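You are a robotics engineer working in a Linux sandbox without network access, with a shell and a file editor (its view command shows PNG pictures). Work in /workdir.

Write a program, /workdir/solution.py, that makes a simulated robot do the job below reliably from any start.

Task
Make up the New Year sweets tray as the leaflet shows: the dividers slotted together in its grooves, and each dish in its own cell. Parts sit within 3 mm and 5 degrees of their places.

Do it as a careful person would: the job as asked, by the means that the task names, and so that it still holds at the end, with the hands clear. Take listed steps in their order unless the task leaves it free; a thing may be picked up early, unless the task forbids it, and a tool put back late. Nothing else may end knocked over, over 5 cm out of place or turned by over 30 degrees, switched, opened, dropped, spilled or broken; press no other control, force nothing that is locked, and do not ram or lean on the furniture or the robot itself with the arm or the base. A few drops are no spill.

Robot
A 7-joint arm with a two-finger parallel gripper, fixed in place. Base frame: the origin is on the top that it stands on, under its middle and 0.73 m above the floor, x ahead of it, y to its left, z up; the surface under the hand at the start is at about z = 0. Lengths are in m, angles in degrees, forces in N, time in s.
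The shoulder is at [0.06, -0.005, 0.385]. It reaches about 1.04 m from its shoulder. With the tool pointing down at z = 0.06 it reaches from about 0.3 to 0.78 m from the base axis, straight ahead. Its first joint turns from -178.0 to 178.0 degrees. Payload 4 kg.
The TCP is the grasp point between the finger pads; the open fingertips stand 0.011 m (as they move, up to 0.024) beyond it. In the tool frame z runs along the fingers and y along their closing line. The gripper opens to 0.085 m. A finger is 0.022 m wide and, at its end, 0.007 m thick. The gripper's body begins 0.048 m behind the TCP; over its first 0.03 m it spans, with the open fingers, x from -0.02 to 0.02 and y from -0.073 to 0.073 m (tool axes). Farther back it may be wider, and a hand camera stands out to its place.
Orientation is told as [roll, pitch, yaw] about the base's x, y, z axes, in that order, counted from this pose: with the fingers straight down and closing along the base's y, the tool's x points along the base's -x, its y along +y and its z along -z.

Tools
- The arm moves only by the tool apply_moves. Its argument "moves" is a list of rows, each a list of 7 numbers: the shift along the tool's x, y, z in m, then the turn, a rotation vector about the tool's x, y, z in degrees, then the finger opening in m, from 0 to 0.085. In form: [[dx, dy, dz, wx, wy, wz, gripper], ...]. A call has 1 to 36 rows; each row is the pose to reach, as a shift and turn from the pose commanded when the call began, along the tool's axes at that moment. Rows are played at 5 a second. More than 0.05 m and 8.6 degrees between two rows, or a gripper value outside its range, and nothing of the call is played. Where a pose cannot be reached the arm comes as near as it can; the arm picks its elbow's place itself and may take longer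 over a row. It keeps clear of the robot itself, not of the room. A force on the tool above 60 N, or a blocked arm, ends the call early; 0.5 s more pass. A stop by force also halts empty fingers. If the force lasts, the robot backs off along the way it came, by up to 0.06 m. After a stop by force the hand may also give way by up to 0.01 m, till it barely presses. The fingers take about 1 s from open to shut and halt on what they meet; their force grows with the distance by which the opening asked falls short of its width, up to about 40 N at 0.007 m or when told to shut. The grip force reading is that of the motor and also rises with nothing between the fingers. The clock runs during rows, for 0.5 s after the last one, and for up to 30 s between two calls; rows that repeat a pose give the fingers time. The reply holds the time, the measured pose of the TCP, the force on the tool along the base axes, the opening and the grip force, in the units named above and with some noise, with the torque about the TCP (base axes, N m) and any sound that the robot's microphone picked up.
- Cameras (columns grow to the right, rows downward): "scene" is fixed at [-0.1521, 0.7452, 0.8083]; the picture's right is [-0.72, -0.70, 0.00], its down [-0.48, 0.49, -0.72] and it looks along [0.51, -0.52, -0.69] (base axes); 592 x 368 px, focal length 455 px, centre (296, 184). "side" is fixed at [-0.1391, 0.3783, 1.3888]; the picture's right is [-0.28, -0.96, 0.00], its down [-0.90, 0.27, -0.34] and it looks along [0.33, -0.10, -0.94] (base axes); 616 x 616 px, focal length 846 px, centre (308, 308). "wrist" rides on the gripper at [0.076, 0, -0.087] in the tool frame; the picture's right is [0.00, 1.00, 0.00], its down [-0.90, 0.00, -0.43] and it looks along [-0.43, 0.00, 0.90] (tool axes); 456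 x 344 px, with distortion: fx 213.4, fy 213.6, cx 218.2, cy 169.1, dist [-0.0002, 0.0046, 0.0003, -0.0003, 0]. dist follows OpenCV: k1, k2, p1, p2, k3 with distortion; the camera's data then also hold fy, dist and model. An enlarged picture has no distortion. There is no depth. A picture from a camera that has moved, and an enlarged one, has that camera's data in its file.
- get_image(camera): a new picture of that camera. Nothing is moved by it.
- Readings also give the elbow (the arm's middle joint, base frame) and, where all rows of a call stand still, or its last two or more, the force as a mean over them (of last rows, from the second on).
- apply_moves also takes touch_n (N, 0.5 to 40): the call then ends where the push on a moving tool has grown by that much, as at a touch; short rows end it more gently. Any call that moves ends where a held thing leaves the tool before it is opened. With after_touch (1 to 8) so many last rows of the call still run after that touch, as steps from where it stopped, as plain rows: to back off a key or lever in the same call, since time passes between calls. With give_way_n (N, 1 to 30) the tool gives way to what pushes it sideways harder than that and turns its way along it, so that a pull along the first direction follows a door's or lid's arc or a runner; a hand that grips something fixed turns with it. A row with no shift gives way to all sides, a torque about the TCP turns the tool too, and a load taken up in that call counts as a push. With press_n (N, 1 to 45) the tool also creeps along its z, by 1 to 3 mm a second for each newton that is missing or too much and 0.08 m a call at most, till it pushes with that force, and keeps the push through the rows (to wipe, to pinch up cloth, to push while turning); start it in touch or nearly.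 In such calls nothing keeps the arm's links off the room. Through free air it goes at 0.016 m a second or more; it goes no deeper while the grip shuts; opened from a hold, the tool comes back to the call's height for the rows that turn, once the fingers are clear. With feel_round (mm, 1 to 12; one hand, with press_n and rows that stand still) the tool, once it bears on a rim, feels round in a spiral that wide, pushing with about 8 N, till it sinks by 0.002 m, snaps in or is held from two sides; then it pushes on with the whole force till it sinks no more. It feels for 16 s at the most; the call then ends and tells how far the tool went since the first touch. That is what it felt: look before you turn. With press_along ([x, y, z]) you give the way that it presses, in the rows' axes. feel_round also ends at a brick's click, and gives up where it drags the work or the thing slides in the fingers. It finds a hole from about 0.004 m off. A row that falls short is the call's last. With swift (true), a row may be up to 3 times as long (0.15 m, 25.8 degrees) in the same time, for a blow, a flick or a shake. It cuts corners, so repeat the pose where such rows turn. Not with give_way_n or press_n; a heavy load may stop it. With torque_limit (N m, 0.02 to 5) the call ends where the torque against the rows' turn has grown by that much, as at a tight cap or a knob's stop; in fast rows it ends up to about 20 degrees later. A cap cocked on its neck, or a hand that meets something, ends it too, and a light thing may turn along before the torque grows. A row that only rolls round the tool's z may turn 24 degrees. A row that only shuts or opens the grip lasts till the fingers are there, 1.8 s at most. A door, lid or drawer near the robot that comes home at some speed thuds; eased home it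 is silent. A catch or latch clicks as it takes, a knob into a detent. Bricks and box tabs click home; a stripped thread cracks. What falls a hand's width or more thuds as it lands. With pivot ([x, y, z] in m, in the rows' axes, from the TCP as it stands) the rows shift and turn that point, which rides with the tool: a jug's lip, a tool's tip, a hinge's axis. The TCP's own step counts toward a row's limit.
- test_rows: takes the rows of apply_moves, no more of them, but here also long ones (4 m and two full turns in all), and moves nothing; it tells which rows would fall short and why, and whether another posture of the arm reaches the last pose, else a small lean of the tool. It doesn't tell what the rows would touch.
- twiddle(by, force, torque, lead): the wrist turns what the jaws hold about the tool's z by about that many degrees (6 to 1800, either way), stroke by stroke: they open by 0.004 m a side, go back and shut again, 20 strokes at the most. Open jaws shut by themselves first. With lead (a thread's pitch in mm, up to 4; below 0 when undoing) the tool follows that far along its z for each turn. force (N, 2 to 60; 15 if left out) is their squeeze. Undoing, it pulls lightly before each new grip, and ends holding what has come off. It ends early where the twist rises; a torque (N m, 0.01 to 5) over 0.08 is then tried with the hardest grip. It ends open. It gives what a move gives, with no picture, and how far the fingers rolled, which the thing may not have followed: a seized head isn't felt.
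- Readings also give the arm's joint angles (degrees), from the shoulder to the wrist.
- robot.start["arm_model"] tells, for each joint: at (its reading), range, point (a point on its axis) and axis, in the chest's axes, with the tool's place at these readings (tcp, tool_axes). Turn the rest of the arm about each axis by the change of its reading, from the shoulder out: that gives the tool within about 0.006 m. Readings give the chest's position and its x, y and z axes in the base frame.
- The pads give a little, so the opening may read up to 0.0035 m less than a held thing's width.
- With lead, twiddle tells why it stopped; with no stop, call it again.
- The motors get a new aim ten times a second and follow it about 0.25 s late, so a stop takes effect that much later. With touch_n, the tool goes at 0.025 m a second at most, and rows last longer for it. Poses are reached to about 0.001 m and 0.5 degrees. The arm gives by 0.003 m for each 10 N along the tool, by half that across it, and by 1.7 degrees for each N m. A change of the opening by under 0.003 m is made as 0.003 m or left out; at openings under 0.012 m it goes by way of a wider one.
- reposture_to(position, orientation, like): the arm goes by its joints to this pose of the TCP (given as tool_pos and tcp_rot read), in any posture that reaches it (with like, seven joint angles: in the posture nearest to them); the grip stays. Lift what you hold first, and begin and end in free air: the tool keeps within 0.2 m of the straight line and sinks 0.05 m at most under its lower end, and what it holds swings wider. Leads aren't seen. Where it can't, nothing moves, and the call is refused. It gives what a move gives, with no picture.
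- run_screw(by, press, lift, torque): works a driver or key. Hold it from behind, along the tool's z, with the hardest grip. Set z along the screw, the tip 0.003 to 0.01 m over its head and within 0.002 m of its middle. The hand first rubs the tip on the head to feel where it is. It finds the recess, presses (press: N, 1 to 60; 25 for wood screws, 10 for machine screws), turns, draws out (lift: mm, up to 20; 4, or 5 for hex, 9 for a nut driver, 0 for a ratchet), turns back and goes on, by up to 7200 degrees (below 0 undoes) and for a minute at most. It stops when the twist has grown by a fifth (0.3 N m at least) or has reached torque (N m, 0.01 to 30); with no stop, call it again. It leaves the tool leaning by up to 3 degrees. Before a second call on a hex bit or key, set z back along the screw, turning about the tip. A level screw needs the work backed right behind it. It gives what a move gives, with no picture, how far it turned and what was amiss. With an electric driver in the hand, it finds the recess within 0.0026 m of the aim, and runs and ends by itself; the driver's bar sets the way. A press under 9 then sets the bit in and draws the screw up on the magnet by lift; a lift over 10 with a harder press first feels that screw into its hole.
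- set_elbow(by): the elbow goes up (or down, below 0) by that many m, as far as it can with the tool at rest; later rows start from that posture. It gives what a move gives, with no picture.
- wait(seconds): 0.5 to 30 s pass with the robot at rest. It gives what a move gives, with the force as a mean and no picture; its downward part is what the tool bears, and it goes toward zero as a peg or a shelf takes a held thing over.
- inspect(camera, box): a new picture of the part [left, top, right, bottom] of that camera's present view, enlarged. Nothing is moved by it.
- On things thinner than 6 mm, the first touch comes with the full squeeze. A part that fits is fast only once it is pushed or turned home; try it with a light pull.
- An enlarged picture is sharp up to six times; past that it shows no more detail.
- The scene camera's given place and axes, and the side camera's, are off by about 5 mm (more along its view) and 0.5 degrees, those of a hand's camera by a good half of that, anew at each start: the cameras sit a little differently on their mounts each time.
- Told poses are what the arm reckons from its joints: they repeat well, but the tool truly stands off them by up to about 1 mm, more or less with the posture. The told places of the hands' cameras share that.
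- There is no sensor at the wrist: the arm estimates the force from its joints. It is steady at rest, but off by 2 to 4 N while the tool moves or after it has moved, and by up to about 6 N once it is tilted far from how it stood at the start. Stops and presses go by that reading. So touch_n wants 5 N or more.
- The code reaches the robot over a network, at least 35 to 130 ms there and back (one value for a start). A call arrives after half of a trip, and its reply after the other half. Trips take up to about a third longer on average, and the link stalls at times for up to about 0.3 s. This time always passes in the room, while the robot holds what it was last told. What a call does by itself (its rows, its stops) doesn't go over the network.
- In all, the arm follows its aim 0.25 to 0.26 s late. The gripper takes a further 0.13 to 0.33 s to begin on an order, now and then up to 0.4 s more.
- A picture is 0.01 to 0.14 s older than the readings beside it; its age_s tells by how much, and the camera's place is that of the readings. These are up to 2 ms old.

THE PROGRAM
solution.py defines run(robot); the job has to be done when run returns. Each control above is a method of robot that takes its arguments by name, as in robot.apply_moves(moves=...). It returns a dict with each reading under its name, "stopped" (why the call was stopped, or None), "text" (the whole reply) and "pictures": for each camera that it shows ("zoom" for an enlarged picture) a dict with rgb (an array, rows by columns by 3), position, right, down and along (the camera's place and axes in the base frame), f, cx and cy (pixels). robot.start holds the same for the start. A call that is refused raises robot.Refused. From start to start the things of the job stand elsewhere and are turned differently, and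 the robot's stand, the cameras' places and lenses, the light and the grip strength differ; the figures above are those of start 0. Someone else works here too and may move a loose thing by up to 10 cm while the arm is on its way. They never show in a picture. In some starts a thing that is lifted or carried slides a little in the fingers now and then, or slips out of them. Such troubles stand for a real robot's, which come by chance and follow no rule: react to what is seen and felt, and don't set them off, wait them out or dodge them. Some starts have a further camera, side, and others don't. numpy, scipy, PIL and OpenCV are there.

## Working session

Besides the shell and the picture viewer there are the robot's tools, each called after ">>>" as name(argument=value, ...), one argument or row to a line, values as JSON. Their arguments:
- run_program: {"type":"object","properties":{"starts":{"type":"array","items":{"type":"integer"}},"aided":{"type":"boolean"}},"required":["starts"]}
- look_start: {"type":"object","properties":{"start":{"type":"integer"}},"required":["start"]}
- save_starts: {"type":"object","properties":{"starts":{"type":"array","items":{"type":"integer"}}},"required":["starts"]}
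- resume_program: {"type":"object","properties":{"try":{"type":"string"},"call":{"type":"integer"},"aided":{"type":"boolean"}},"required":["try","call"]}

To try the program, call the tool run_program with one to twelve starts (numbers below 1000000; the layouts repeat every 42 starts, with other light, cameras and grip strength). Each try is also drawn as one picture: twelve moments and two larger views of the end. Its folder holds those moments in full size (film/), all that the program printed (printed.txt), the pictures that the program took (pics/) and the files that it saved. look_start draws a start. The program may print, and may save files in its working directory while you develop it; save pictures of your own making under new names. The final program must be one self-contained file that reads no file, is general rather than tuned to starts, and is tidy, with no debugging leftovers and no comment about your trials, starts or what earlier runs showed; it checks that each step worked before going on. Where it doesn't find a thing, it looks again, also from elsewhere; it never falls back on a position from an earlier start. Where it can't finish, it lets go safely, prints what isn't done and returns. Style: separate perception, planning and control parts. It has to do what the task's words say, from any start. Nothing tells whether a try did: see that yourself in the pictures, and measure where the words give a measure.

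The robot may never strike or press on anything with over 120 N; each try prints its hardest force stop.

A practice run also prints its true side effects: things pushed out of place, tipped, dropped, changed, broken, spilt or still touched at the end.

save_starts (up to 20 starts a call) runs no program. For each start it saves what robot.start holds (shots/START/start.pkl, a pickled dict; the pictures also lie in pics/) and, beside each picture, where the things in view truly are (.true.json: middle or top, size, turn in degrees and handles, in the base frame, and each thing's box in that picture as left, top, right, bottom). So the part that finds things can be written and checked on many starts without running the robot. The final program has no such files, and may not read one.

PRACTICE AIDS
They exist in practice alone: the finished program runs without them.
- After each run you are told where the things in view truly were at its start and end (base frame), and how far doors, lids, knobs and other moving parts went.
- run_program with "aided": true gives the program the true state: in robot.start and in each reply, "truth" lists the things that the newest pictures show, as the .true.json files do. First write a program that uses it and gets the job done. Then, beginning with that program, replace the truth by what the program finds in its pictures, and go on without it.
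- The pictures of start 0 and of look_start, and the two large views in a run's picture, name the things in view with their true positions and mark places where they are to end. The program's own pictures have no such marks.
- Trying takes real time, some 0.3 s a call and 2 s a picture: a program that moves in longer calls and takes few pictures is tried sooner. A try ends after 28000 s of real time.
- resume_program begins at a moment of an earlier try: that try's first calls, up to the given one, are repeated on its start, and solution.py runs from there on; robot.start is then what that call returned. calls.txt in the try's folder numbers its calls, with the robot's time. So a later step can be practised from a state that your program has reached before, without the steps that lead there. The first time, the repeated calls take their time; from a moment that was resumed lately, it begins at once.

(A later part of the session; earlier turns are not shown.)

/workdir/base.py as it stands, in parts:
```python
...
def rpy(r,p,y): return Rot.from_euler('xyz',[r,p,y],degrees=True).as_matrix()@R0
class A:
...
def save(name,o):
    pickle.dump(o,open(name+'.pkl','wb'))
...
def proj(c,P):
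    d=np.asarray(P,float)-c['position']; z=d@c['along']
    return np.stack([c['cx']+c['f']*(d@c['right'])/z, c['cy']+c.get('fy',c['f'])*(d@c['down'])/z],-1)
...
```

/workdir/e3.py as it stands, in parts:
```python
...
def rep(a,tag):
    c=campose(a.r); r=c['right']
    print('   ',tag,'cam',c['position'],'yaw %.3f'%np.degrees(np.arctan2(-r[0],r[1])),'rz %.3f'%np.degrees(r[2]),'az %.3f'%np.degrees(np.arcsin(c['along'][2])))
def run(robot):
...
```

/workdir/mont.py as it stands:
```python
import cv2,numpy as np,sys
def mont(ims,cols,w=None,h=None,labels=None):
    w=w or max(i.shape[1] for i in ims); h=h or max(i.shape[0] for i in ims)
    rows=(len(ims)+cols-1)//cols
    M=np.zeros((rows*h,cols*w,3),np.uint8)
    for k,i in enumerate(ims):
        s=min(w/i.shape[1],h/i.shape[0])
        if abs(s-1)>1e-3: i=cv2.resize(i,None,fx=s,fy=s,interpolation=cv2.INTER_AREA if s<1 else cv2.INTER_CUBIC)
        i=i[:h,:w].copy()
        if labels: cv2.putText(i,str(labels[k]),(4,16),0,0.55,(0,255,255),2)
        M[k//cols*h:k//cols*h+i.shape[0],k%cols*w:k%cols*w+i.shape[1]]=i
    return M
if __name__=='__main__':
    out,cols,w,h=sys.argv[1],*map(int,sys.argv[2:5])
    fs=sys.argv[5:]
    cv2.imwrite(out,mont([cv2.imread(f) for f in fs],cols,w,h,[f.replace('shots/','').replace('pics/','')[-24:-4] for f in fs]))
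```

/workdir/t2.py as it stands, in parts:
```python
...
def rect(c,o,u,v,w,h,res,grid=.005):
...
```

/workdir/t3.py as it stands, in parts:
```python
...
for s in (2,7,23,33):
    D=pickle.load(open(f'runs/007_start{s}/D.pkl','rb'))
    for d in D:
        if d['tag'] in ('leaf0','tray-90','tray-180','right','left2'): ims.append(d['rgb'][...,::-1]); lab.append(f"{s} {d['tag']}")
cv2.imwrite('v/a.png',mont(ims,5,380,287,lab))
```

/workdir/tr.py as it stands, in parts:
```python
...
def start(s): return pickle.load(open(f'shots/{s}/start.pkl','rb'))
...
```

View /workdir/v/a.png

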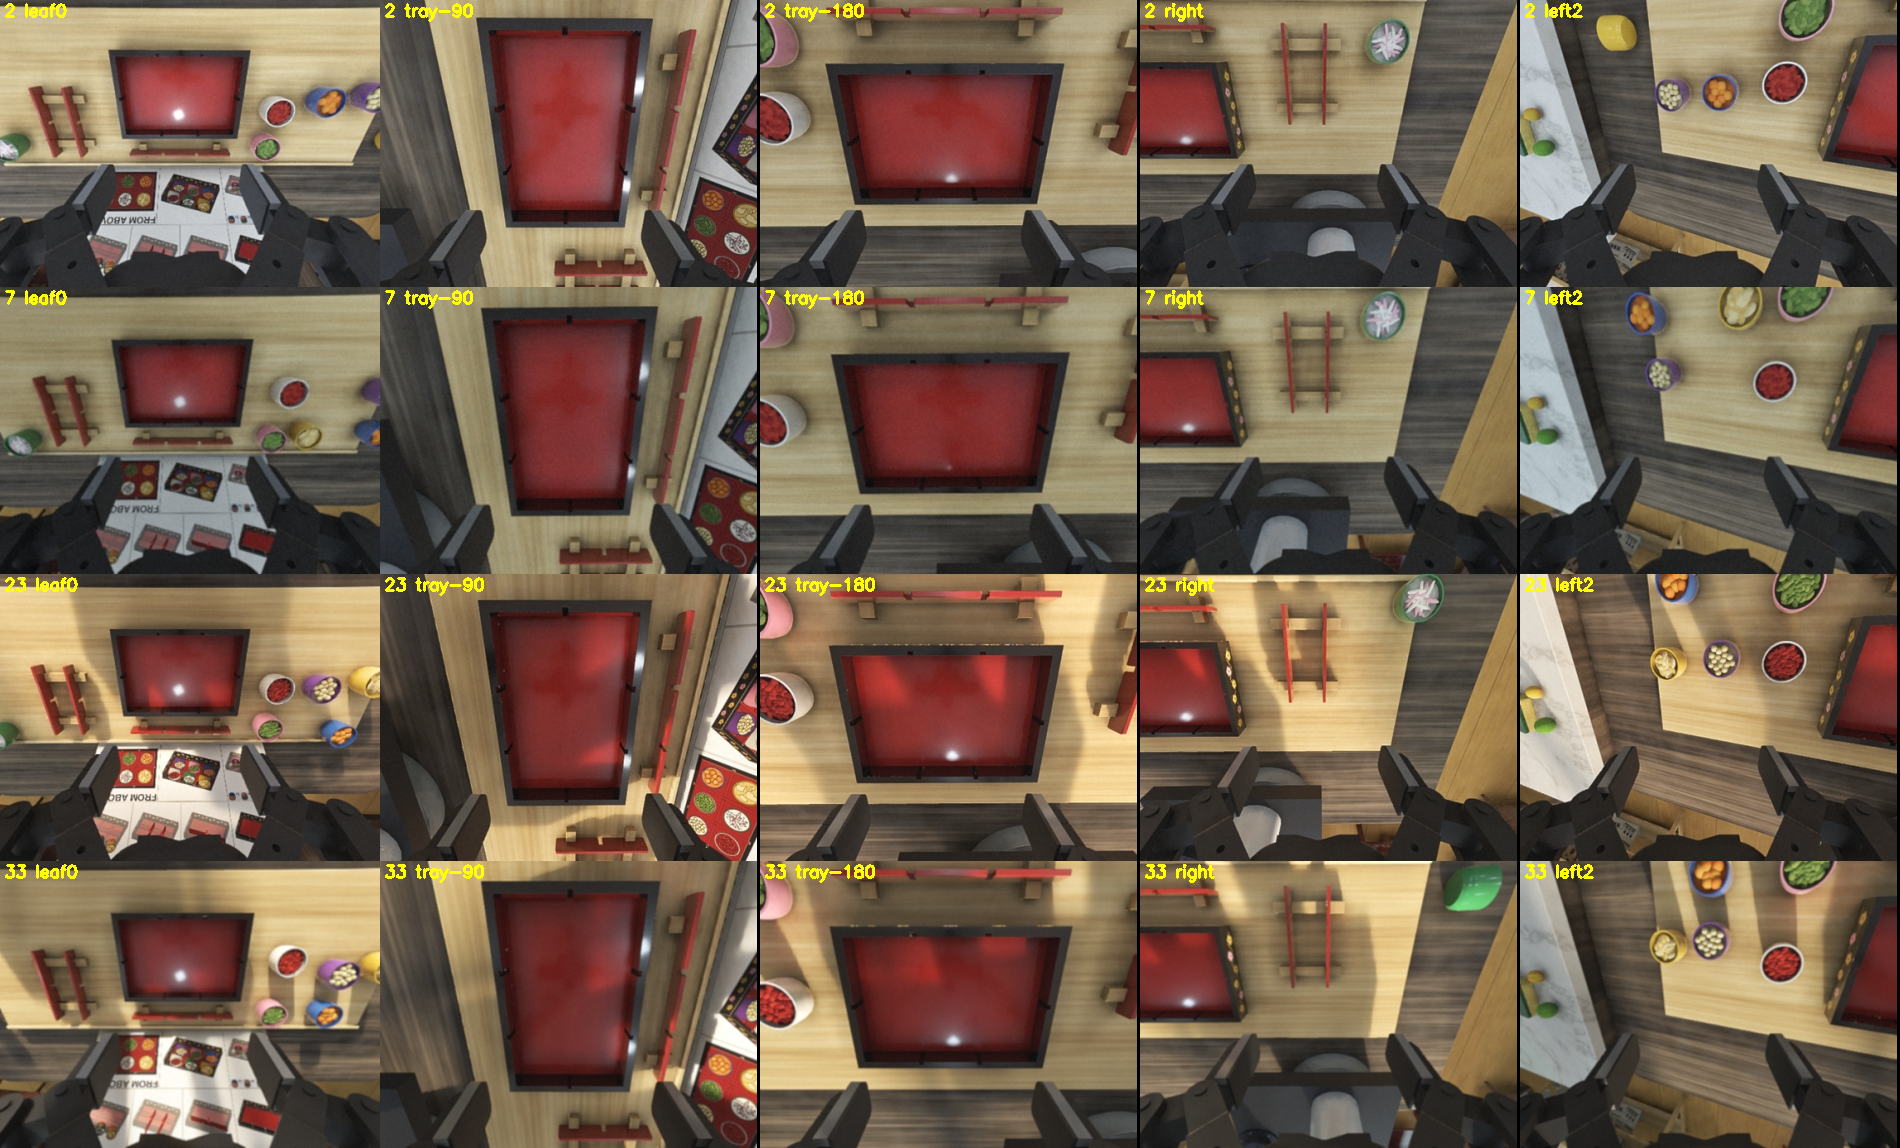

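```bash
cd /workdir
cat > t4.py <<'E'
from base import *
from scipy.optimize import least_squares
from scipy.ndimage import map_coordinates, gaussian_filter1d
def corr(c,m):
    Ax=np.stack([c['right'],c['down'],c['along']],1); U,_,Vt=np.linalg.svd(Ax); Ax=U@Vt
    A2=Ax@Rot.from_rotvec(m[3:6]).as_matrix()
    return dict(position=c['position']+Ax@m[:3],right=A2[:,0],down=A2[:,1],along=A2[:,2],f=c['f']*(1+m[6]),fy=c.get('fy',c['f'])*(1+m[6]),cx=c['cx'],cy=c['cy'])
def unproj(c,q,z):
    d=c['along']+(q[...,:1]-c['cx'])/c['f']*c['right']+(q[...,1:]-c['cy'])/c['fy']*c['down']
    return c['position']+d*((z-c['position'][2])/d[...,2:])
def edges(c,cc,pose,span):
    L=(c['rgb'].astype(float)@[.2,.6,.2]); out=[]
    R=Rot.from_euler('z',pose[2]).as_matrix()[:2,:2]
    for ax,sg in((0,1),(0,-1),(1,1),(1,-1)):
        h=[.0825,.12]; t=np.linspace(-1,1,40)*(h[1-ax]-.008)
        s=np.linspace(-span,span,81)
        P=np.zeros((40,81,2)); P[...,ax]=sg*(h[ax]+s); P[...,1-ax]=t[:,None]
        W=np.concatenate([P@R.T+pose[:2],np.full((40,81,1),.054)],-1)
        camloc=(cc['position'][:2]-pose[:2])@R
        if sg*camloc[ax]>h[ax]-.004: continue
        q=proj(cc,W); prof=map_coordinates(L,[q[...,1]-.5,q[...,0]-.5],order=3,cval=np.nan,mode='nearest')
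        g=gaussian_filter1d(prof,.0005/(s[1]-s[0]),axis=1,order=1)
        k=np.argmax(g[:,1:-1],1)+1; i=np.arange(40)
        a,b,d=g[i,k-1],g[i,k],g[i,k+1]; off=.5*(a-d)/(a-2*b+d-1e-9)
        qq=q[i,k]+off[:,None]*(q[i,k+1]-q[i,k-1])/2
        ok=(b>.5*np.median(b))&(np.abs(off)<1)&(qq[:,0]>3)&(qq[:,0]<L.shape[1]-3)&(qq[:,1]>3)&(qq[:,1]<L.shape[0]-3)
        out.append((ax,sg,qq[ok]))
    return out
def resid(E,cc,pose,b=0):
    R=Rot.from_euler('z',pose[2]).as_matrix()[:2,:2]; h=[.0825,.12]
    return [sg*((unproj(cc,q,.054)[:,:2]-pose[:2])@R)[:,ax]-h[ax]-b for ax,sg,q in E]
np.set_printoptions(precision=2,suppress=True,linewidth=200)
for s in (0,2,7,23,33,35):
    D=pickle.load(open(f'runs/007_start{s}/D.pkl','rb'))
    y0=[t for t in D[0]['truth'] if 'lacq' in t['name']][0]['centre'][1]
    V=[d for d in D if d['tag'].startswith('tray')]
    for usef in (0,):
      x=np.r_[.313,y0,0,np.zeros(7)]
      for span in (.012,.004,.003):
        E=[edges(c,corr(c,x[3:]),x[:3],span) for c in V]
        f=lambda x: np.r_[np.concatenate([np.concatenate(resid(e,corr(c,x[3:]),x[:3])) for c,e in zip(V,E)])/.0002,x[3:6]/.003,x[6:9]/.005,x[9]/(.02 if usef else 1e-5)]
        x=least_squares(f,x,loss='soft_l1',x_scale=.001).x
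      print(s,'tray',(x[:2]-[.313,y0])*1e3,'yaw %.3f'%np.degrees(x[2]),'t',x[3:6]*1e3,'r',np.degrees(x[6:9]),'f %.4f'%x[9],'rms %.3f'%(np.median(np.abs(f(x)))*.2*1.48))
    for c in D:
        if c['tag'] in('leaf0','tray0','tray-90','tray-180','tray-270','full','low'):
            cc=corr(c,x[3:]); e=edges(c,cc,x[:3],.003)
            print('    ',c['tag'].ljust(9),' '.join('%s%s:%5.2f'%('xy'[ax],'+-'[sg<0],np.median(r)*1e3) for (ax,sg,_),r in zip(e,resid(e,cc,x[:3])) if len(r)))
E
python3 t4.py
```

```text
0 tray [ 1.76 -0.09] yaw 0.125 t [ 1.35  0.12 -4.02] r [-0.03 -0.07 -0.07] f -0.0000 rms 0.150
     leaf0     x+:-0.83 y+:-0.62 y-: 0.52
     tray0     x+:-0.03 y+: 0.04 y-:-0.10
     tray-90   x+: 0.02 x-:-0.12 y+:-0.12 y-:-0.03
     full      x+: 0.10 x-:-0.25 y+:-0.09 y-:-0.30
     tray-180  x+:-0.14 x-: 0.04 y+: 0.10 y-:-0.12
     tray-270  x+: 0.09 x-: 0.06 y+: 0.01 y-: 0.55
     low       x+: 0.13 x-: 0.06 y+: 0.17 y-: 0.05
2 tray [-0.98  0.46] yaw 0.150 t [ 1.42  4.94 -1.95] r [ 0.14  0.47 -0.16] f -0.0000 rms 0.209
     leaf0     x+:-0.52 x-: 0.34 y+:-0.06 y-:-0.25
     tray0     x+:-0.37 x-: 0.12 y+: 0.06 y-:-0.10
     tray-90   x+: 0.16 x-:-0.13 y+:-0.30 y-: 0.04
     full      x+: 0.23 x-:-0.18 y+:-0.43 y-: 0.06
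     tray-180  x+:-0.13 x-:-0.12 y+: 0.01 y-:-0.13
     tray-270  x+: 0.13 x-: 0.01 y+: 0.25 y-: 0.21
     low       x+:-0.30 x-: 0.31 y+: 0.22 y-: 0.19
7 tray [1.66 0.51] yaw 0.198 t [-1.4   0.13 -2.09] r [-0.14 -0.07  0.09] f -0.0000 rms 0.180
     leaf0     x+:-0.42 x-:-0.38 y+:-0.55 y-:-0.08
     tray0     x+: 0.14 x-: 0.08 y+: 0.17 y-: 0.10
     tray-90   x+:-0.02 x-: 0.01 y+: 0.04 y-: 0.12
     full      x+:-0.14 x-:-0.19 y+: 0.07 y-:-0.16
     tray-180  x+:-0.31 x-:-0.18 y+:-0.17 y-:-0.25
     tray-270  x+:-0.06 x-:-0.08 y+: 0.03 y-: 0.08
     low       x+:-0.48 x-: 0.17 y+:-0.26 y-: 0.27
23 tray [ 1.15 -0.06] yaw -0.358 t [ 0.83 -0.78 -4.93] r [0.29 0.22 0.5 ] f -0.0000 rms 0.128
     leaf0     x+:-0.05 y+:-0.41 y-: 0.07
     tray0     x+:-0.22 y+:-0.06 y-: 0.07
     tray-90   x+: 0.02 x-:-0.07 y+: 0.06 y-: 0.04
     full      x+: 0.11 x-:-0.20 y+: 0.13 y-:-0.14
     tray-180  x-:-0.03 y+:-0.00 y-: 0.06
     tray-270  x+:-0.01 x-:-0.04 y+: 0.13 y-:-0.04
     low       x-: 0.25 y+: 0.29 y-: 0.18
33 tray [-0.22  0.66] yaw -0.227 t [-0.58  0.04  1.24] r [-0.02 -0.23  0.1 ] f -0.0000 rms 0.214
     leaf0     x+:-1.01 x-:-0.18 y+:-0.08 y-:-0.33
     tray0     x+:-0.21 x-: 0.17 y+:-0.02 y-: 0.13
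     tray-90   x+: 0.06 x-:-0.11 y+: 0.14 y-: 0.12
     full      x+: 0.08 x-:-0.23 y+: 0.20 y-: 0.03
     tray-180  x+:-0.33 x-:-0.12 y+:-0.12 y-: 0.08
     tray-270  x+: 0.22 x-:-0.20 y+: 0.11 y-:-0.22
     low       x+:-0.51 x-: 0.13 y+:-0.14 y-: 0.29
35 tray [ 1.29 -0.02] yaw -0.357 t [1.1  3.01 4.  ] r [0.16 0.16 0.53] f -0.0000 rms 0.167
     leaf0     x+:-0.80 x-: 0.17 y+:-0.36 y-: 0.06
     tray0     x+:-0.15 x-:-0.03 y+: 0.01 y-:-0.06
     tray-90   x+: 0.12 x-:-0.06 y+: 0.23 y-: 0.15
     full      x+: 0.09 x-:-0.11 y+: 0.35 y-: 0.11
     tray-180  x+:-0.22 x-: 0.13 y+:-0.10 y-:-0.12
     tray-270  x+:-0.02 x-:-0.13 y+:-0.01 y-: 0.10
     low       x+:-0.06 x-:-0.00 y+: 0.17 y-: 0.02
```

```bash
cd /workdir; df -h . | tail -1; python3 -c "
from tr import *
print({tuple(np.round(start(s)['chest position'],3)) for s in S for np in [__import__('numpy')]}, {tuple(np.round(start(s)['arm_model']['point'][0],3)) for s in S for np in [__import__('numpy')]})"
cat > e5.py <<'E'
def run(robot):
    a=A(robot); y0=0.245; f=open('log.txt','w')
    def go(p=None,R=None,tag='',**k):
        o=a.go(p,R,quiet=True,**k)
        if o['stopped']:
            a.p=np.array(o['tool_pos'])
        if tag: print(tag,o['tool_pos'],o['tcp_rot'],'F',o['wrist_force'],'T',o['wrist_torque'],o['grip_width'],o['stopped'],[(t['centre'],t['yaw'],t['tilt'],t['foot_top_z']) for t in o['truth'] if t['name'][:4] in('long','lacq')],file=f)
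        return o
    c=robot.start['pictures']['scene']; yaw=np.degrees(np.arctan2(c['right'][1],c['right'][0]))-90
    P=[0.2,0.55,0.38]
    go([0.33,y0,0.38]); 
    for dy,n in ((0,'f0'),(90,'f1')):
        go(P,rpy(0,0,yaw+180+dy-90-90+90-90) ,g=.06,hold=3,tag='fing')
        q=proj(c,np.array(P)+[0,0,.04]); o=robot.inspect(camera='scene',box=[int(q[0]-80),max(0,int(q[1]-50)),int(q[0]+80),max(0,int(q[1]-50))+100]); save(n,dict(o['pictures']['zoom'],tool=a.last['tool_pos'],rot=a.last['tcp_rot']))
    go([0.4,y0,0.2],rpy(0,0,-90),g=.03)
    go([0.44,y0,0.12]); go([0.44,y0,0.052],step=.01,hold=1); go(g=0.,tag='grip')
    go([0.44,y0,0.10],step=.01); robot.get_image(camera='scene')
    for dx,dy in ((0,0),(.0007,0),(-.0007,0),(.0013,0),(-.0013,0),(0,.0012),(0,-.0012),(.002,0),(-.002,0)):
        go([0.313+dx,y0+dy,0.11],rpy(0,0,-90)); go([0.313+dx,y0+dy,0.094],step=.004,tag=f'hover {dx} {dy}')
        o=go([0.313+dx,y0+dy,0.054],step=.003,touch_n=6,tag='   down')
        if dx==0 and dy==0: print(o['text'],file=f); go(tag='   still'); robot.get_image(camera='wrist')
        go([0.313+dx,y0+dy,0.10],step=.005,tag='   up')
    go([0.313,y0,0.11]); go([0.313,y0,0.094],step=.004); go([0.313,y0,0.054],step=.003,touch_n=6,tag='down'); go(g=.02); go([0.313,y0,0.14],tag='end')
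    robot.get_image(camera='wrist')
E
cat base.py e5.py > solution.py
```

```text
/dev/vda        252G  1.7G   80G   3% /
{(np.float64(0.0), np.float64(-0.0), np.float64(0.385))} {(np.float64(0.06), np.float64(0.0), np.float64(-0.128))}
```

>>> run_program(
  starts=[4],
  aided=true,
)

```text
start 4: the program ran to its end; ended at 106 s after 55 calls; force stops 0; side effects: none; picture: runs/008_start4/film.png
truly, at the start (base frame, m): long divider middle [0.44, 0.245, 0.031], turned -90.0 degrees; short divider middle [0.37, 0.025, 0.031], turned 0.0 degrees; short divider middle [0.37, -0.035, 0.031], turned 0.0 degrees; yellow sweets dish middle [0.43, 0.53, 0.034], turned -90.0 degrees; green sweets dish middle [0.42, -0.181, 0.034], turned -17.0 degrees; white sweets dish middle [0.34, 0.44, 0.034], turned -90.0 degrees; blue sweets dish middle [0.349, 0.729, 0.027], turned 4.0 degrees; pink sweets dish middle [0.43, 0.44, 0.034], turned -90.0 degrees; purple sweets dish middle [0.312, 0.586, 0.034], turned 167.0 degrees; sweets tray leaflet middle [0.59, 0.245, 0.133], turned -90.0 degrees; lacquer sweets tray middle [0.313, 0.245, 0.033], turned -90.0 degrees; sweets board middle [0.325, 0.245, 0.013], turned -90.0 degrees
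truly, at the end (base frame, m): long divider middle [0.44, 0.245, 0.031], turned -90.0 degrees; short divider middle [0.37, 0.025, 0.031], turned 0.0 degrees; short divider middle [0.37, -0.035, 0.031], turned 0.0 degrees; yellow sweets dish middle [0.43, 0.53, 0.034], turned -90.0 degrees; green sweets dish middle [0.42, -0.181, 0.034], turned -17.0 degrees; white sweets dish middle [0.34, 0.44, 0.034], turned -90.0 degrees; blue sweets dish middle [0.349, 0.729, 0.027], turned 4.0 degrees; pink sweets dish middle [0.43, 0.44, 0.034], turned -90.0 degrees; purple sweets dish middle [0.312, 0.586, 0.034], turned 167.0 degrees
```

```bash
cd /workdir; cd $(ls -d runs/* | tail -1); cat log.txt | cut -c1-260; cd pics; python3 ../../../mont.py ../../../v/a.png 2 700 440 $(ls *zoom.png) $(ls *wrist.png | tail -2)
```

```text
fing [0.2121, 0.5208, 0.3798] [0.0, 0.0, 112.0] F [1.7, 0.5, 0.5] T [-0.08, 0.21, 0.22] 0.0605 None [([0.44, 0.245, 0.031], -90.0, 0, [0.016, 0.046])]
fing [0.2121, 0.5208, 0.3798] [0.0, 0.0, 112.5] F [1.9, 0.9, -0.1] T [-0.12, 0.25, 0.23] 0.0605 None [([0.44, 0.245, 0.031], -90.0, 0, [0.016, 0.046])]
grip [-0.1339, 0.3462, 0.0509] [-0.1, 0.3, 168.8] F [0.3, -0.1, 0.3] T [0.05, 0.16, 0.29] 0.0 None [([0.44, 0.245, 0.031], -90.0, 0, [0.016, 0.046])]
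hover 0 0 [-0.1159, 0.4364, 0.0902] [-0.4, 0.0, 168.8] F [-0.5, 0.4, 0.6] T [0.0, -0.08, 0.28] 0.0 None [([0.44, 0.245, 0.031], -90.0, 0, [0.016, 0.046])]
   down [-0.1162, 0.4368, 0.0506] [-0.4, -0.1, 168.8] F [0.1, 0.6, 0.1] T [0.09, -0.13, 0.21] 0.0 None [([0.44, 0.245, 0.031], -90.0, 0, [0.016, 0.046])]
time: 24.7
tool_pos: [-0.1162, 0.4368, 0.0506]
tcp_rot: [-0.4, -0.1, 168.8]
wrist_force: [0.1, 0.6, 0.1]
wrist_torque: [0.09, -0.13, 0.21]
grip_width: 0.0
gripper_force: 31.0
joint angles: [72.8, 91.1, -84.3, 100.4, 92.5, 84.6, 175.4]
elbow: [0.1951, 0.3989, 0.3829]
joints allow a turn about the tool's z of: [350.0, 0.0]
chest position: [-0.0001, -0.0001, 0.3848]
chest axes: [[1.0, 0.0, 0.0], [0.0, 1.0, 0.0], [0.0, 0.0, 1.0]]
   still [-0.1161, 0.4367, 0.0507] [-0.4, -0.1, 168.8] F [-0.2, 0.8, 0.1] T [0.06, -0.17, 0.21] 0.0 None [([0.44, 0.245, 0.031], -90.0, 0, [0.016, 0.046])]
   up [-0.1163, 0.4363, 0.0963] [-0.4, -0.1, 168.8] F [0.3, -1.3, -0.3] T [0.01, -0.13, -0.04] 0.0 None [([0.44, 0.245, 0.031], -90.0, 0, [0.016, 0.046])]
hover 0.0007 0 [-0.1162, 0.4357, 0.0901] [-0.3, -0.1, 168.8] F [1.2, -0.3, -0.3] T [-0.08, 0.21, 0.3] 0.0 None [([0.44, 0.245, 0.031], -90.0, 0, [0.016, 0.046])]
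   down [-0.1163, 0.4358, 0.05] [-0.4, -0.1, 168.8] F [0.1, 0.1, -1.3] T [0.05, -0.22, 0.38] 0.0 None [([0.44, 0.245, 0.031], -90.0, 0, [0.016, 0.046])]
   up [-0.1165, 0.4355, 0.0966] [-0.4, -0.1, 168.8] F [-0.1, 1.3, -0.6] T [-0.16, 0.07, 0.01] 0.0 None [([0.44, 0.245, 0.031], -90.0, 0, [0.016, 0.046])]
hover -0.0007 0 [-0.1158, 0.4368, 0.0902] [-0.4, -0.1, 168.8] F [0.6, -0.5, 0.0] T [0.0, 0.16, 0.32] 0.0 None [([0.44, 0.245, 0.031], -90.0, 0, [0.016, 0.046])]
   down [-0.1155, 0.437, 0.0502] [-0.4, -0.1, 168.8] F [1.3, 0.3, 0.3] T [0.02, 0.24, 0.24] 0.0 None [([0.44, 0.245, 0.031], -90.0, 0, [0.016, 0.046])]
   up [-0.116, 0.437, 0.0968] [-0.4, -0.2, 168.8] F [1.2, 1.3, -0.7] T [-0.13, 0.21, -0.01] 0.0 None [([0.44, 0.245, 0.031], -90.0, 0, [0.016, 0.046])]
hover 0.0013 0 [-0.1162, 0.4351, 0.0902] [-0.3, -0.1, 168.8] F [0.3, 0.0, 0.5] T [-0.01, 0.15, 0.32] 0.0 None [([0.44, 0.245, 0.031], -90.0, 0, [0.016, 0.046])]
   down [-0.1166, 0.4353, 0.0506] [-0.4, -0.1, 168.8] F [-0.1, -0.1, 0.0] T [-0.01, -0.01, 0.33] 0.0 None [([0.44, 0.245, 0.031], -90.0, 0, [0.016, 0.046])]
   up [-0.1162, 0.4349, 0.096] [-0.4, -0.1, 168.8] F [0.3, -0.8, -0.5] T [0.11, 0.05, 0.08] 0.0 None [([0.44, 0.245, 0.031], -90.0, 0, [0.016, 0.046])]
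hover -0.0013 0 [-0.1174, 0.4375, 0.0906] [-0.3, -0.1, 168.3] F [1.8, -0.6, -0.8] T [0.13, 0.17, 0.39] 0.0 None [([0.44, 0.245, 0.031], -90.0, 0, [0.016, 0.046])]
   down [-0.1163, 0.4373, 0.0501] [-0.3, -0.1, 168.3] F [0.1, 0.9, 0.2] T [-0.21, -0.01, 0.19] 0.0 None [([0.44, 0.245, 0.031], -90.0, 0, [0.016, 0.046])]
   up [-0.1171, 0.4372, 0.0965] [-0.4, 0.0, 168.3] F [0.9, -0.9, -0.1] T [0.24, 0.09, 0.15] 0.0 None [([0.44, 0.245, 0.031], -90.0, 0, [0.016, 0.046])]
hover 0 0.0012 [-0.1149, 0.4356, 0.0906] [-0.4, 0.0, 168.3] F [0.2, -0.3, 2.1] T [0.13, 0.02, 0.35] 0.0 None [([0.44, 0.245, 0.031], -90.0, 0, [0.016, 0.046])]
   down [-0.1151, 0.4366, 0.0503] [-0.4, -0.1, 168.3] F [0.1, -0.5, -0.8] T [0.08, 0.03, 0.37] 0.0 None [([0.44, 0.245, 0.031], -90.0, 0, [0.016, 0.046])]
   up [-0.115, 0.436, 0.0958] [-0.3, -0.1, 168.3] F [0.2, 0.7, -0.7] T [-0.14, 0.16, 0.01] 0.0 None [([0.44, 0.245, 0.031], -90.0, 0, [0.016, 0.046])]
hover 0 -0.0012 [-0.1172, 0.4365, 0.0897] [-0.3, -0.1, 168.3] F [0.9, 0.5, 1.8] T [0.01, 0.07, 0.41] 0.0 None [([0.44, 0.245, 0.031], -90.0, 0, [0.016, 0.046])]
   down [-0.1172, 0.4368, 0.0506] [-0.3, 0.0, 168.8] F [0.9, 0.4, 0.2] T [-0.04, -0.04, 0.23] 0.0 None [([0.44, 0.245, 0.031], -90.0, 0, [0.016, 0.046])]
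   up [-0.1173, 0.4366, 0.096] [-0.2, 0.0, 168.8] F [0.4, 0.7, 0.6] T [-0.07, 0.03, 0.2] 0.0 None [([0.44, 0.245, 0.031], -90.0, 0, [0.016, 0.046])]
hover 0.002 0 [-0.1167, 0.4348, 0.0899] [-0.2, 0.0, 168.8] F [1.5, 0.4, 0.2] T [-0.02, 0.13, 0.33] 0.0 None [([0.44, 0.245, 0.031], -90.0, 0, [0.016, 0.046])]
   down [-0.1168, 0.4344, 0.0498] [-0.2, 0.0, 168.8] F [0.3, 0.3, 0.5] T [-0.06, 0.05, 0.35] 0.0 None [([0.44, 0.245, 0.031], -90.0, 0, [0.016, 0.046])]
   up [-0.1163, 0.4343, 0.0962] [-0.3, 0.0, 168.8] F [0.8, 0.6, -0.6] T [-0.09, 0.2, 0.04] 0.0 None [([0.44, 0.245, 0.031], -90.0, 0, [0.016, 0.046])]
hover -0.002 0 [-0.1168, 0.4381, 0.0907] [-0.3, 0.0, 168.3] F [1.8, 0.4, 0.5] T [-0.01, 0.12, 0.37] 0.0 None [([0.44, 0.245, 0.031], -90.0, 0, [0.016, 0.046])]
   down [-0.1179, 0.4377, 0.0508] [-0.3, 0.0, 168.3] F [0.5, 0.5, 0.1] T [-0.01, -0.01, 0.29] 0.0 None [([0.44, 0.245, 0.031], -90.0, 0, [0.016, 0.046])]
   up [-0.1185, 0.4376, 0.0965] [-0.3, 0.0, 168.3] F [0.9, 0.1, 0.1] T [0.11, 0.2, -0.07] 0.0 None [([0.44, 0.245, 0.031], -90.0, 0, [0.016, 0.046])]
down [-0.1164, 0.4366, 0.0496] [-0.3, 0.0, 168.8] F [1.1, -0.2, 0.7] T [0.05, 0.07, 0.14] 0.0 None [([0.44, 0.245, 0.031], -90.0, 0, [0.016, 0.046])]
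end [-0.1163, 0.4361, 0.1362] [-0.3, -0.1, 168.8] F [0.7, 0.7, -0.3] T [-0.07, 0.14, 0.16] 0.0199 None [([0.44, 0.245, 0.031], -90.0, 0, [0.016, 0.046])]
```

View /workdir/v/a.png

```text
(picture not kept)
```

```bash
cd /workdir; ls . runs; cat > t5.py <<'E'
from t2 import *
c=pickle.load(open('runs/008_start4/f0.pkl','rb')); R=rpy(*c['rot']); p=np.array(c['tool'])
print(c['tool'],c['rot'],(c['position']-p)@R)
cv2.imwrite('v/a.png',rect(c,p+R@[.011,0,-.04],R[:,1],R[:,2],.2,.17,.0002))
E
python3 t5.py
```

```text
.:
base.py
dumptruth.py
e1.py
e2.py
e3.py
e4.py
e5.py
mont.py
pics
runs
shots
solution.py
start0
t1.py
t2.py
t3.py
t4.py
tr.py
v

runs:
004_start4
005_start4
006_start4
007_start0
007_start2
007_start23
007_start33
007_start35
007_start7
008_start4
[0.2121, 0.5208, 0.3798] [0.0, 0.0, 112.0] [-0.58626773  0.146228   -0.3138    ]
```

View /workdir/v/a.png

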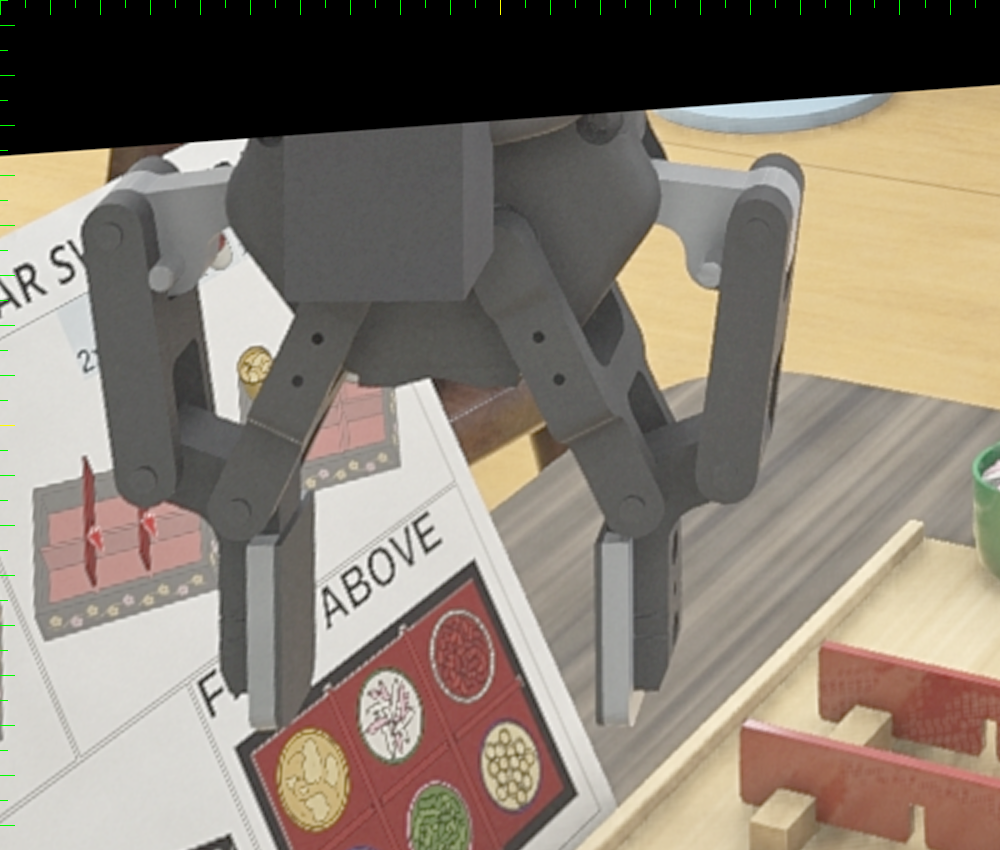

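```bash
cd /workdir; mkdir -p src
cat > src/p1_geometry.py <<'E'
# ----------------------------------------------------------------------------
# Geometry
# ----------------------------------------------------------------------------

UP = np.array([0.0, 0.0, 1.0])
TOOL_DOWN = np.diag([-1.0, 1.0, -1.0])


def unit(vector):
    vector = np.asarray(vector, float)
    return vector / np.maximum(np.linalg.norm(vector, axis=-1, keepdims=True), 1e-12)


def turn(rotation_vector):
    """The matrix of a rotation vector in degrees."""
    return Rotation.from_rotvec(rotation_vector, degrees=True).as_matrix()


def turn_between(start, end):
    """The shortest rotation vector, in degrees, that takes one direction to another."""
    axis = np.cross(start, end)
    angle = np.degrees(np.arctan2(np.linalg.norm(axis), np.dot(start, end)))
    return unit(axis) * angle


def angle_between(start, end):
    return float(np.linalg.norm(turn_between(start, end)))


def heading(degrees):
    """The level direction at this angle from the base's x axis."""
    return np.array([np.cos(np.radians(degrees)), np.sin(np.radians(degrees)), 0.0])


def bearing(vector):
    """The angle of a vector about the vertical, in degrees."""
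    return float(np.degrees(np.arctan2(vector[1], vector[0])))


def wrapped(angle, about=0.0, period=360.0):
    """The equivalent of an angle that lies nearest to another."""
    return about + (angle - about + period / 2) % period - period / 2


def level(point, height):
    return np.array([point[0], point[1], height])


def gap(first, second):
    """The level distance between two points."""
    return float(np.hypot(first[0] - second[0], first[1] - second[1]))


class Pose:
    """A pose of the tool: the TCP's place, a yaw that counts whole turns, and a lean."""

    def __init__(self, place, yaw, lean=(0.0, 0.0, 0.0)):
        self.place = np.array(place, float)
        self.yaw = float(yaw)
        self.lean = np.array(lean, float)
        self.axes = turn(self.lean) @ turn(UP * self.yaw) @ TOOL_DOWN

    @classmethod
    def from_axes(cls, place, axes, near_yaw=None):
        """The pose with these axes; its yaw is the one that suits the wrist, or that near a given one."""
        lean = turn_between(-UP, axes[:, 2])
        yaw = bearing((turn(-lean) @ axes @ TOOL_DOWN)[:, 0])
        if near_yaw is None:
            near_yaw = bearing(place - TOOL_LENGTH * axes[:, 2] - SHOULDER) + MID_TWIST
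        return cls(place, wrapped(yaw, near_yaw), lean)

    @property
    def tilt(self):
        return float(np.linalg.norm(self.lean))

    def at(self, place):
        return Pose(place, self.yaw, self.lean)

    def shifted(self, shift):
        return self.at(self.place + shift)

    def at_height(self, height):
        return self.at(level(self.place, height))

    def toward(self, other, share):
        return Pose(self.place + share * (other.place - self.place),
                    self.yaw + share * (other.yaw - self.yaw),
                    self.lean + share * (other.lean - self.lean))

    def swing_to(self, other):
        """A bound on the angle that the tool turns through on the way to another pose."""
        return abs(other.yaw - self.yaw) + float(np.linalg.norm(other.lean - self.lean))

    def to_base(self, points):
        return self.place + np.asarray(points) @ self.axes.T

    def to_tool(self, points):
        return (np.asarray(points) - self.place) @ self.axes


def fingertip(opening):
    """How far the fingertips stand beyond the TCP; they swing forward on a link as they shut."""
    return 0.011 + np.sqrt(0.0572 ** 2 - (opening / 2 - 0.0053) ** 2) - 0.0434


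E
cat > src/p0_header.py <<'E'
"""Makes up the New Year sweets tray as its leaflet shows."""

import itertools
from dataclasses import dataclass, field

import cv2
import numpy as np
from scipy import ndimage
from scipy.optimize import least_squares, linear_sum_assignment
from scipy.spatial.transform import Rotation

# The robot (m, degrees).
SHOULDER = np.array([0.06, 0.0, 0.385])
UPPER_ARM, FOREARM, TOOL_LENGTH = 0.421, 0.314, 0.31
MID_TWIST = -178.0  # the tool's yaw, counted from the arm's bearing, with the last joint centred
FULL_OPENING = 0.085
CAMERA_PLACE = np.array([0.076, 0.0, -0.087])

# The kit (m). Heights count from the table.
BOARD_SIZE = np.array([0.32, 0.86])
BOARD_TOP, BOARD_LIP = 0.012, 0.026
TRAY_SIZE = np.array([0.165, 0.24])
TRAY_WALL, TRAY_FLOOR, TRAY_RIM = 0.010, 0.022, 0.054
CELL_PITCH = 0.075
LONG, SHORT = 0.227, 0.152
DIVIDER_THICKNESS, DIVIDER_HEIGHT = 0.005, 0.030
DISH_RADIUS, DISH_HEIGHT = 0.028, 0.044


E
cat > src/p4_control.py <<'E'
# ----------------------------------------------------------------------------
# Control
# ----------------------------------------------------------------------------

class Arm:
    """Moves the tool through poses of the base frame, and keeps track of what was commanded."""

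    MAX_ROWS = 32
    MAX_SWING = 130.0
    ROW_SWING = 7.5

    def __init__(self, robot):
        self.robot = robot
        self.reading = robot.start
        self.aim = self.pose
        self.opening = min(self.width, FULL_OPENING)

    @property
    def pose(self):
        """The measured pose, with the yaw counted as far round as the wrist's joints stand."""
        place = np.array(self.reading["tool_pos"])
        axes = Rotation.from_euler("xyz", self.reading["tcp_rot"], degrees=True).as_matrix() @ TOOL_DOWN
        joints = self.reading["joint angles"]
        arm_bearing = bearing(place - TOOL_LENGTH * axes[:, 2] - SHOULDER)
        return Pose.from_axes(place, axes, arm_bearing + joints[4] + joints[6] - 180.0)

    @property
    def width(self):
        return self.reading["grip_width"]

    def _row(self, pose):
        swing = Rotation.from_matrix(self.aim.axes.T @ pose.axes).as_rotvec(degrees=True)
        return [float(v) for v in (*self.aim.to_tool(pose.place), *swing, self.opening)]

    def _steps(self, poses, step, swing):
        steps, last = [], self.aim
        for pose in poses:
            count = max(np.linalg.norm(pose.place - last.place) / step, last.swing_to(pose) / swing, 1)
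            count = int(np.ceil(count - 1e-6))
            steps += [last.toward(pose, k / count) for k in range(1, count + 1)]
            last = pose
        return steps

    def move(self, *poses, step=0.04, opening=None, touch=None, rest=1):
        """Goes through the poses in straight lines. Tells whether the last one was reached."""
        if opening is not None:
            self.opening = float(np.clip(opening, 0.0, FULL_OPENING))
        steps = self._steps(poses, step, self.ROW_SWING)
        options = {"touch_n": touch} if touch else {}
        while steps:
            batch = list(itertools.takewhile(lambda s: self.aim.swing_to(s) <= self.MAX_SWING,
                                             steps[:self.MAX_ROWS]))
            steps = steps[len(batch):]
            rows = [self._row(s) for s in batch]
            self.reading = self.robot.apply_moves(moves=rows + rows[-1:] * (0 if steps else rest), **options)
            self.aim, reached = batch[-1], self.pose
            if (self.reading["stopped"] or np.linalg.norm(reached.place - self.aim.place) > 0.004
                    or angle_between(reached.axes[:, 2], self.aim.axes[:, 2]) > 2
                    or angle_between(reached.axes[:, 0], self.aim.axes[:, 0]) > 2):
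                self.aim = reached
                return False
        return True

    def trimmed(self, pose):
        """The command that should bring the tool to this pose, going by its present error."""
        reached = self.pose
        return Pose(pose.place + self.aim.place - reached.place,
                    pose.yaw + wrapped(self.aim.yaw - reached.yaw),
                    pose.lean + self.aim.lean - reached.lean)

    def grip(self, opening):
        """Sets the fingers' opening where the tool stands, and gives the width that they reach."""
        self.move(self.aim, opening=opening, rest=2)
        return self.width

    def can_follow(self, *poses):
        rows = [self._row(s) for s in self._steps(poses, 0.5, 60.0)]
        return "every row is in reach" in self.robot.test_rows(moves=rows)["text"]


E
cat > e6.py <<'E'
def run(robot):
    a=Arm(robot); y0=0.245; f=open('log.txt','w')
    def go(p,yaw=-90,tag='',**k):
        ok=a.move(Pose(p,yaw),**k); o=a.reading
        if tag: print(tag,ok,np.round((np.array(o['tool_pos'])-[.313,y0,0])*1e3,1),o['tcp_rot'],'F',o['wrist_force'],o['grip_width'],o['stopped'],[(t['centre'],t['yaw'],t['foot_top_z']) for t in o['truth'] if t['name'][:4] in('long','lacq')],file=f)
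        return o
    go([0.313,y0,0.3]); robot.get_image(camera='scene')
    go([0.44,y0,0.12],opening=.03); go([0.44,y0,0.052],step=.01); a.grip(0)
    go([0.44,y0,0.10],step=.01); robot.get_image(camera='scene')
    for dx,dy in ((0,0),(.0007,0),(-.0007,0),(.0013,0),(-.0013,0),(0,.0012),(0,-.0012),(.002,0),(-.002,0)):
        go([0.313+dx,y0+dy,0.11]); go([0.313+dx,y0+dy,0.094],step=.004,tag=f'hover {dx} {dy}')
        o=go([0.313+dx,y0+dy,0.054],step=.003,touch=6,tag='   down')
        if dx==0 and dy==0: print(o['text'][:900],file=f); robot.get_image(camera='wrist'); 
        go([0.313+dx,y0+dy,0.10],step=.005)
    go([0.313,y0,0.11]); go([0.313,y0,0.094],step=.004); go([0.313,y0,0.054],step=.003,touch=6,tag='down'); a.grip(.02); go([0.313,y0,0.14],tag='end')
    robot.get_image(camera='wrist')
    print(robot.test_rows(moves=[[0,0,0,0,0,-170,0.0]])['text'],file=f)
    print(robot.test_rows(moves=[[0,0,-.1,0,0,0,0.0],[.6,0,-.1,0,0,0,0.0],[0,0,-.1,0,0,0,0.0]])['text'],file=f)
    print(robot.test_rows(moves=[[0,0,-.1,0,0,0,0.0],[0,.6,-.1,0,0,0,0.0]])['text'],file=f)
E
cat src/p0* src/p1* src/p4* e6.py > solution.py
```

```text
(no output)
```

>>> run_program(
  starts=[4],
  aided=true,
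)

```text
start 4: the program ran to its end; ended at 102 s after 53 calls; force stops 0; side effects: none; picture: runs/009_start4/film.png
truly, at the start (base frame, m): long divider middle [0.44, 0.245, 0.031], turned -90.0 degrees; short divider middle [0.37, 0.025, 0.031], turned 0.0 degrees; short divider middle [0.37, -0.035, 0.031], turned 0.0 degrees; yellow sweets dish middle [0.43, 0.53, 0.034], turned -90.0 degrees; green sweets dish middle [0.42, -0.181, 0.034], turned -17.0 degrees; white sweets dish middle [0.34, 0.44, 0.034], turned -90.0 degrees; blue sweets dish middle [0.349, 0.729, 0.027], turned 4.0 degrees; pink sweets dish middle [0.43, 0.44, 0.034], turned -90.0 degrees; purple sweets dish middle [0.312, 0.586, 0.034], turned 167.0 degrees; sweets tray leaflet middle [0.59, 0.245, 0.133], turned -90.0 degrees; lacquer sweets tray middle [0.313, 0.245, 0.033], turned -90.0 degrees; sweets board middle [0.325, 0.245, 0.013], turned -90.0 degrees
truly, at the end (base frame, m): long divider middle [0.44, 0.245, 0.031], turned -90.0 degrees; short divider middle [0.37, 0.025, 0.031], turned 0.0 degrees; short divider middle [0.37, -0.035, 0.031], turned 0.0 degrees; yellow sweets dish middle [0.43, 0.53, 0.034], turned -90.0 degrees; green sweets dish middle [0.42, -0.181, 0.034], turned -17.0 degrees; white sweets dish middle [0.34, 0.44, 0.034], turned -90.0 degrees; blue sweets dish middle [0.349, 0.729, 0.027], turned 4.0 degrees; pink sweets dish middle [0.43, 0.44, 0.034], turned -90.0 degrees; purple sweets dish middle [0.312, 0.586, 0.034], turned 167.0 degrees; lacquer sweets tray middle [0.313, 0.245, 0.033], turned -90.0 degrees; sweets board middle [0.325, 0.245, 0.013], turned -90.0 degrees; sweets tray leaflet middle [0.59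, 0.245, 0.133], turned -90.0 degrees
```

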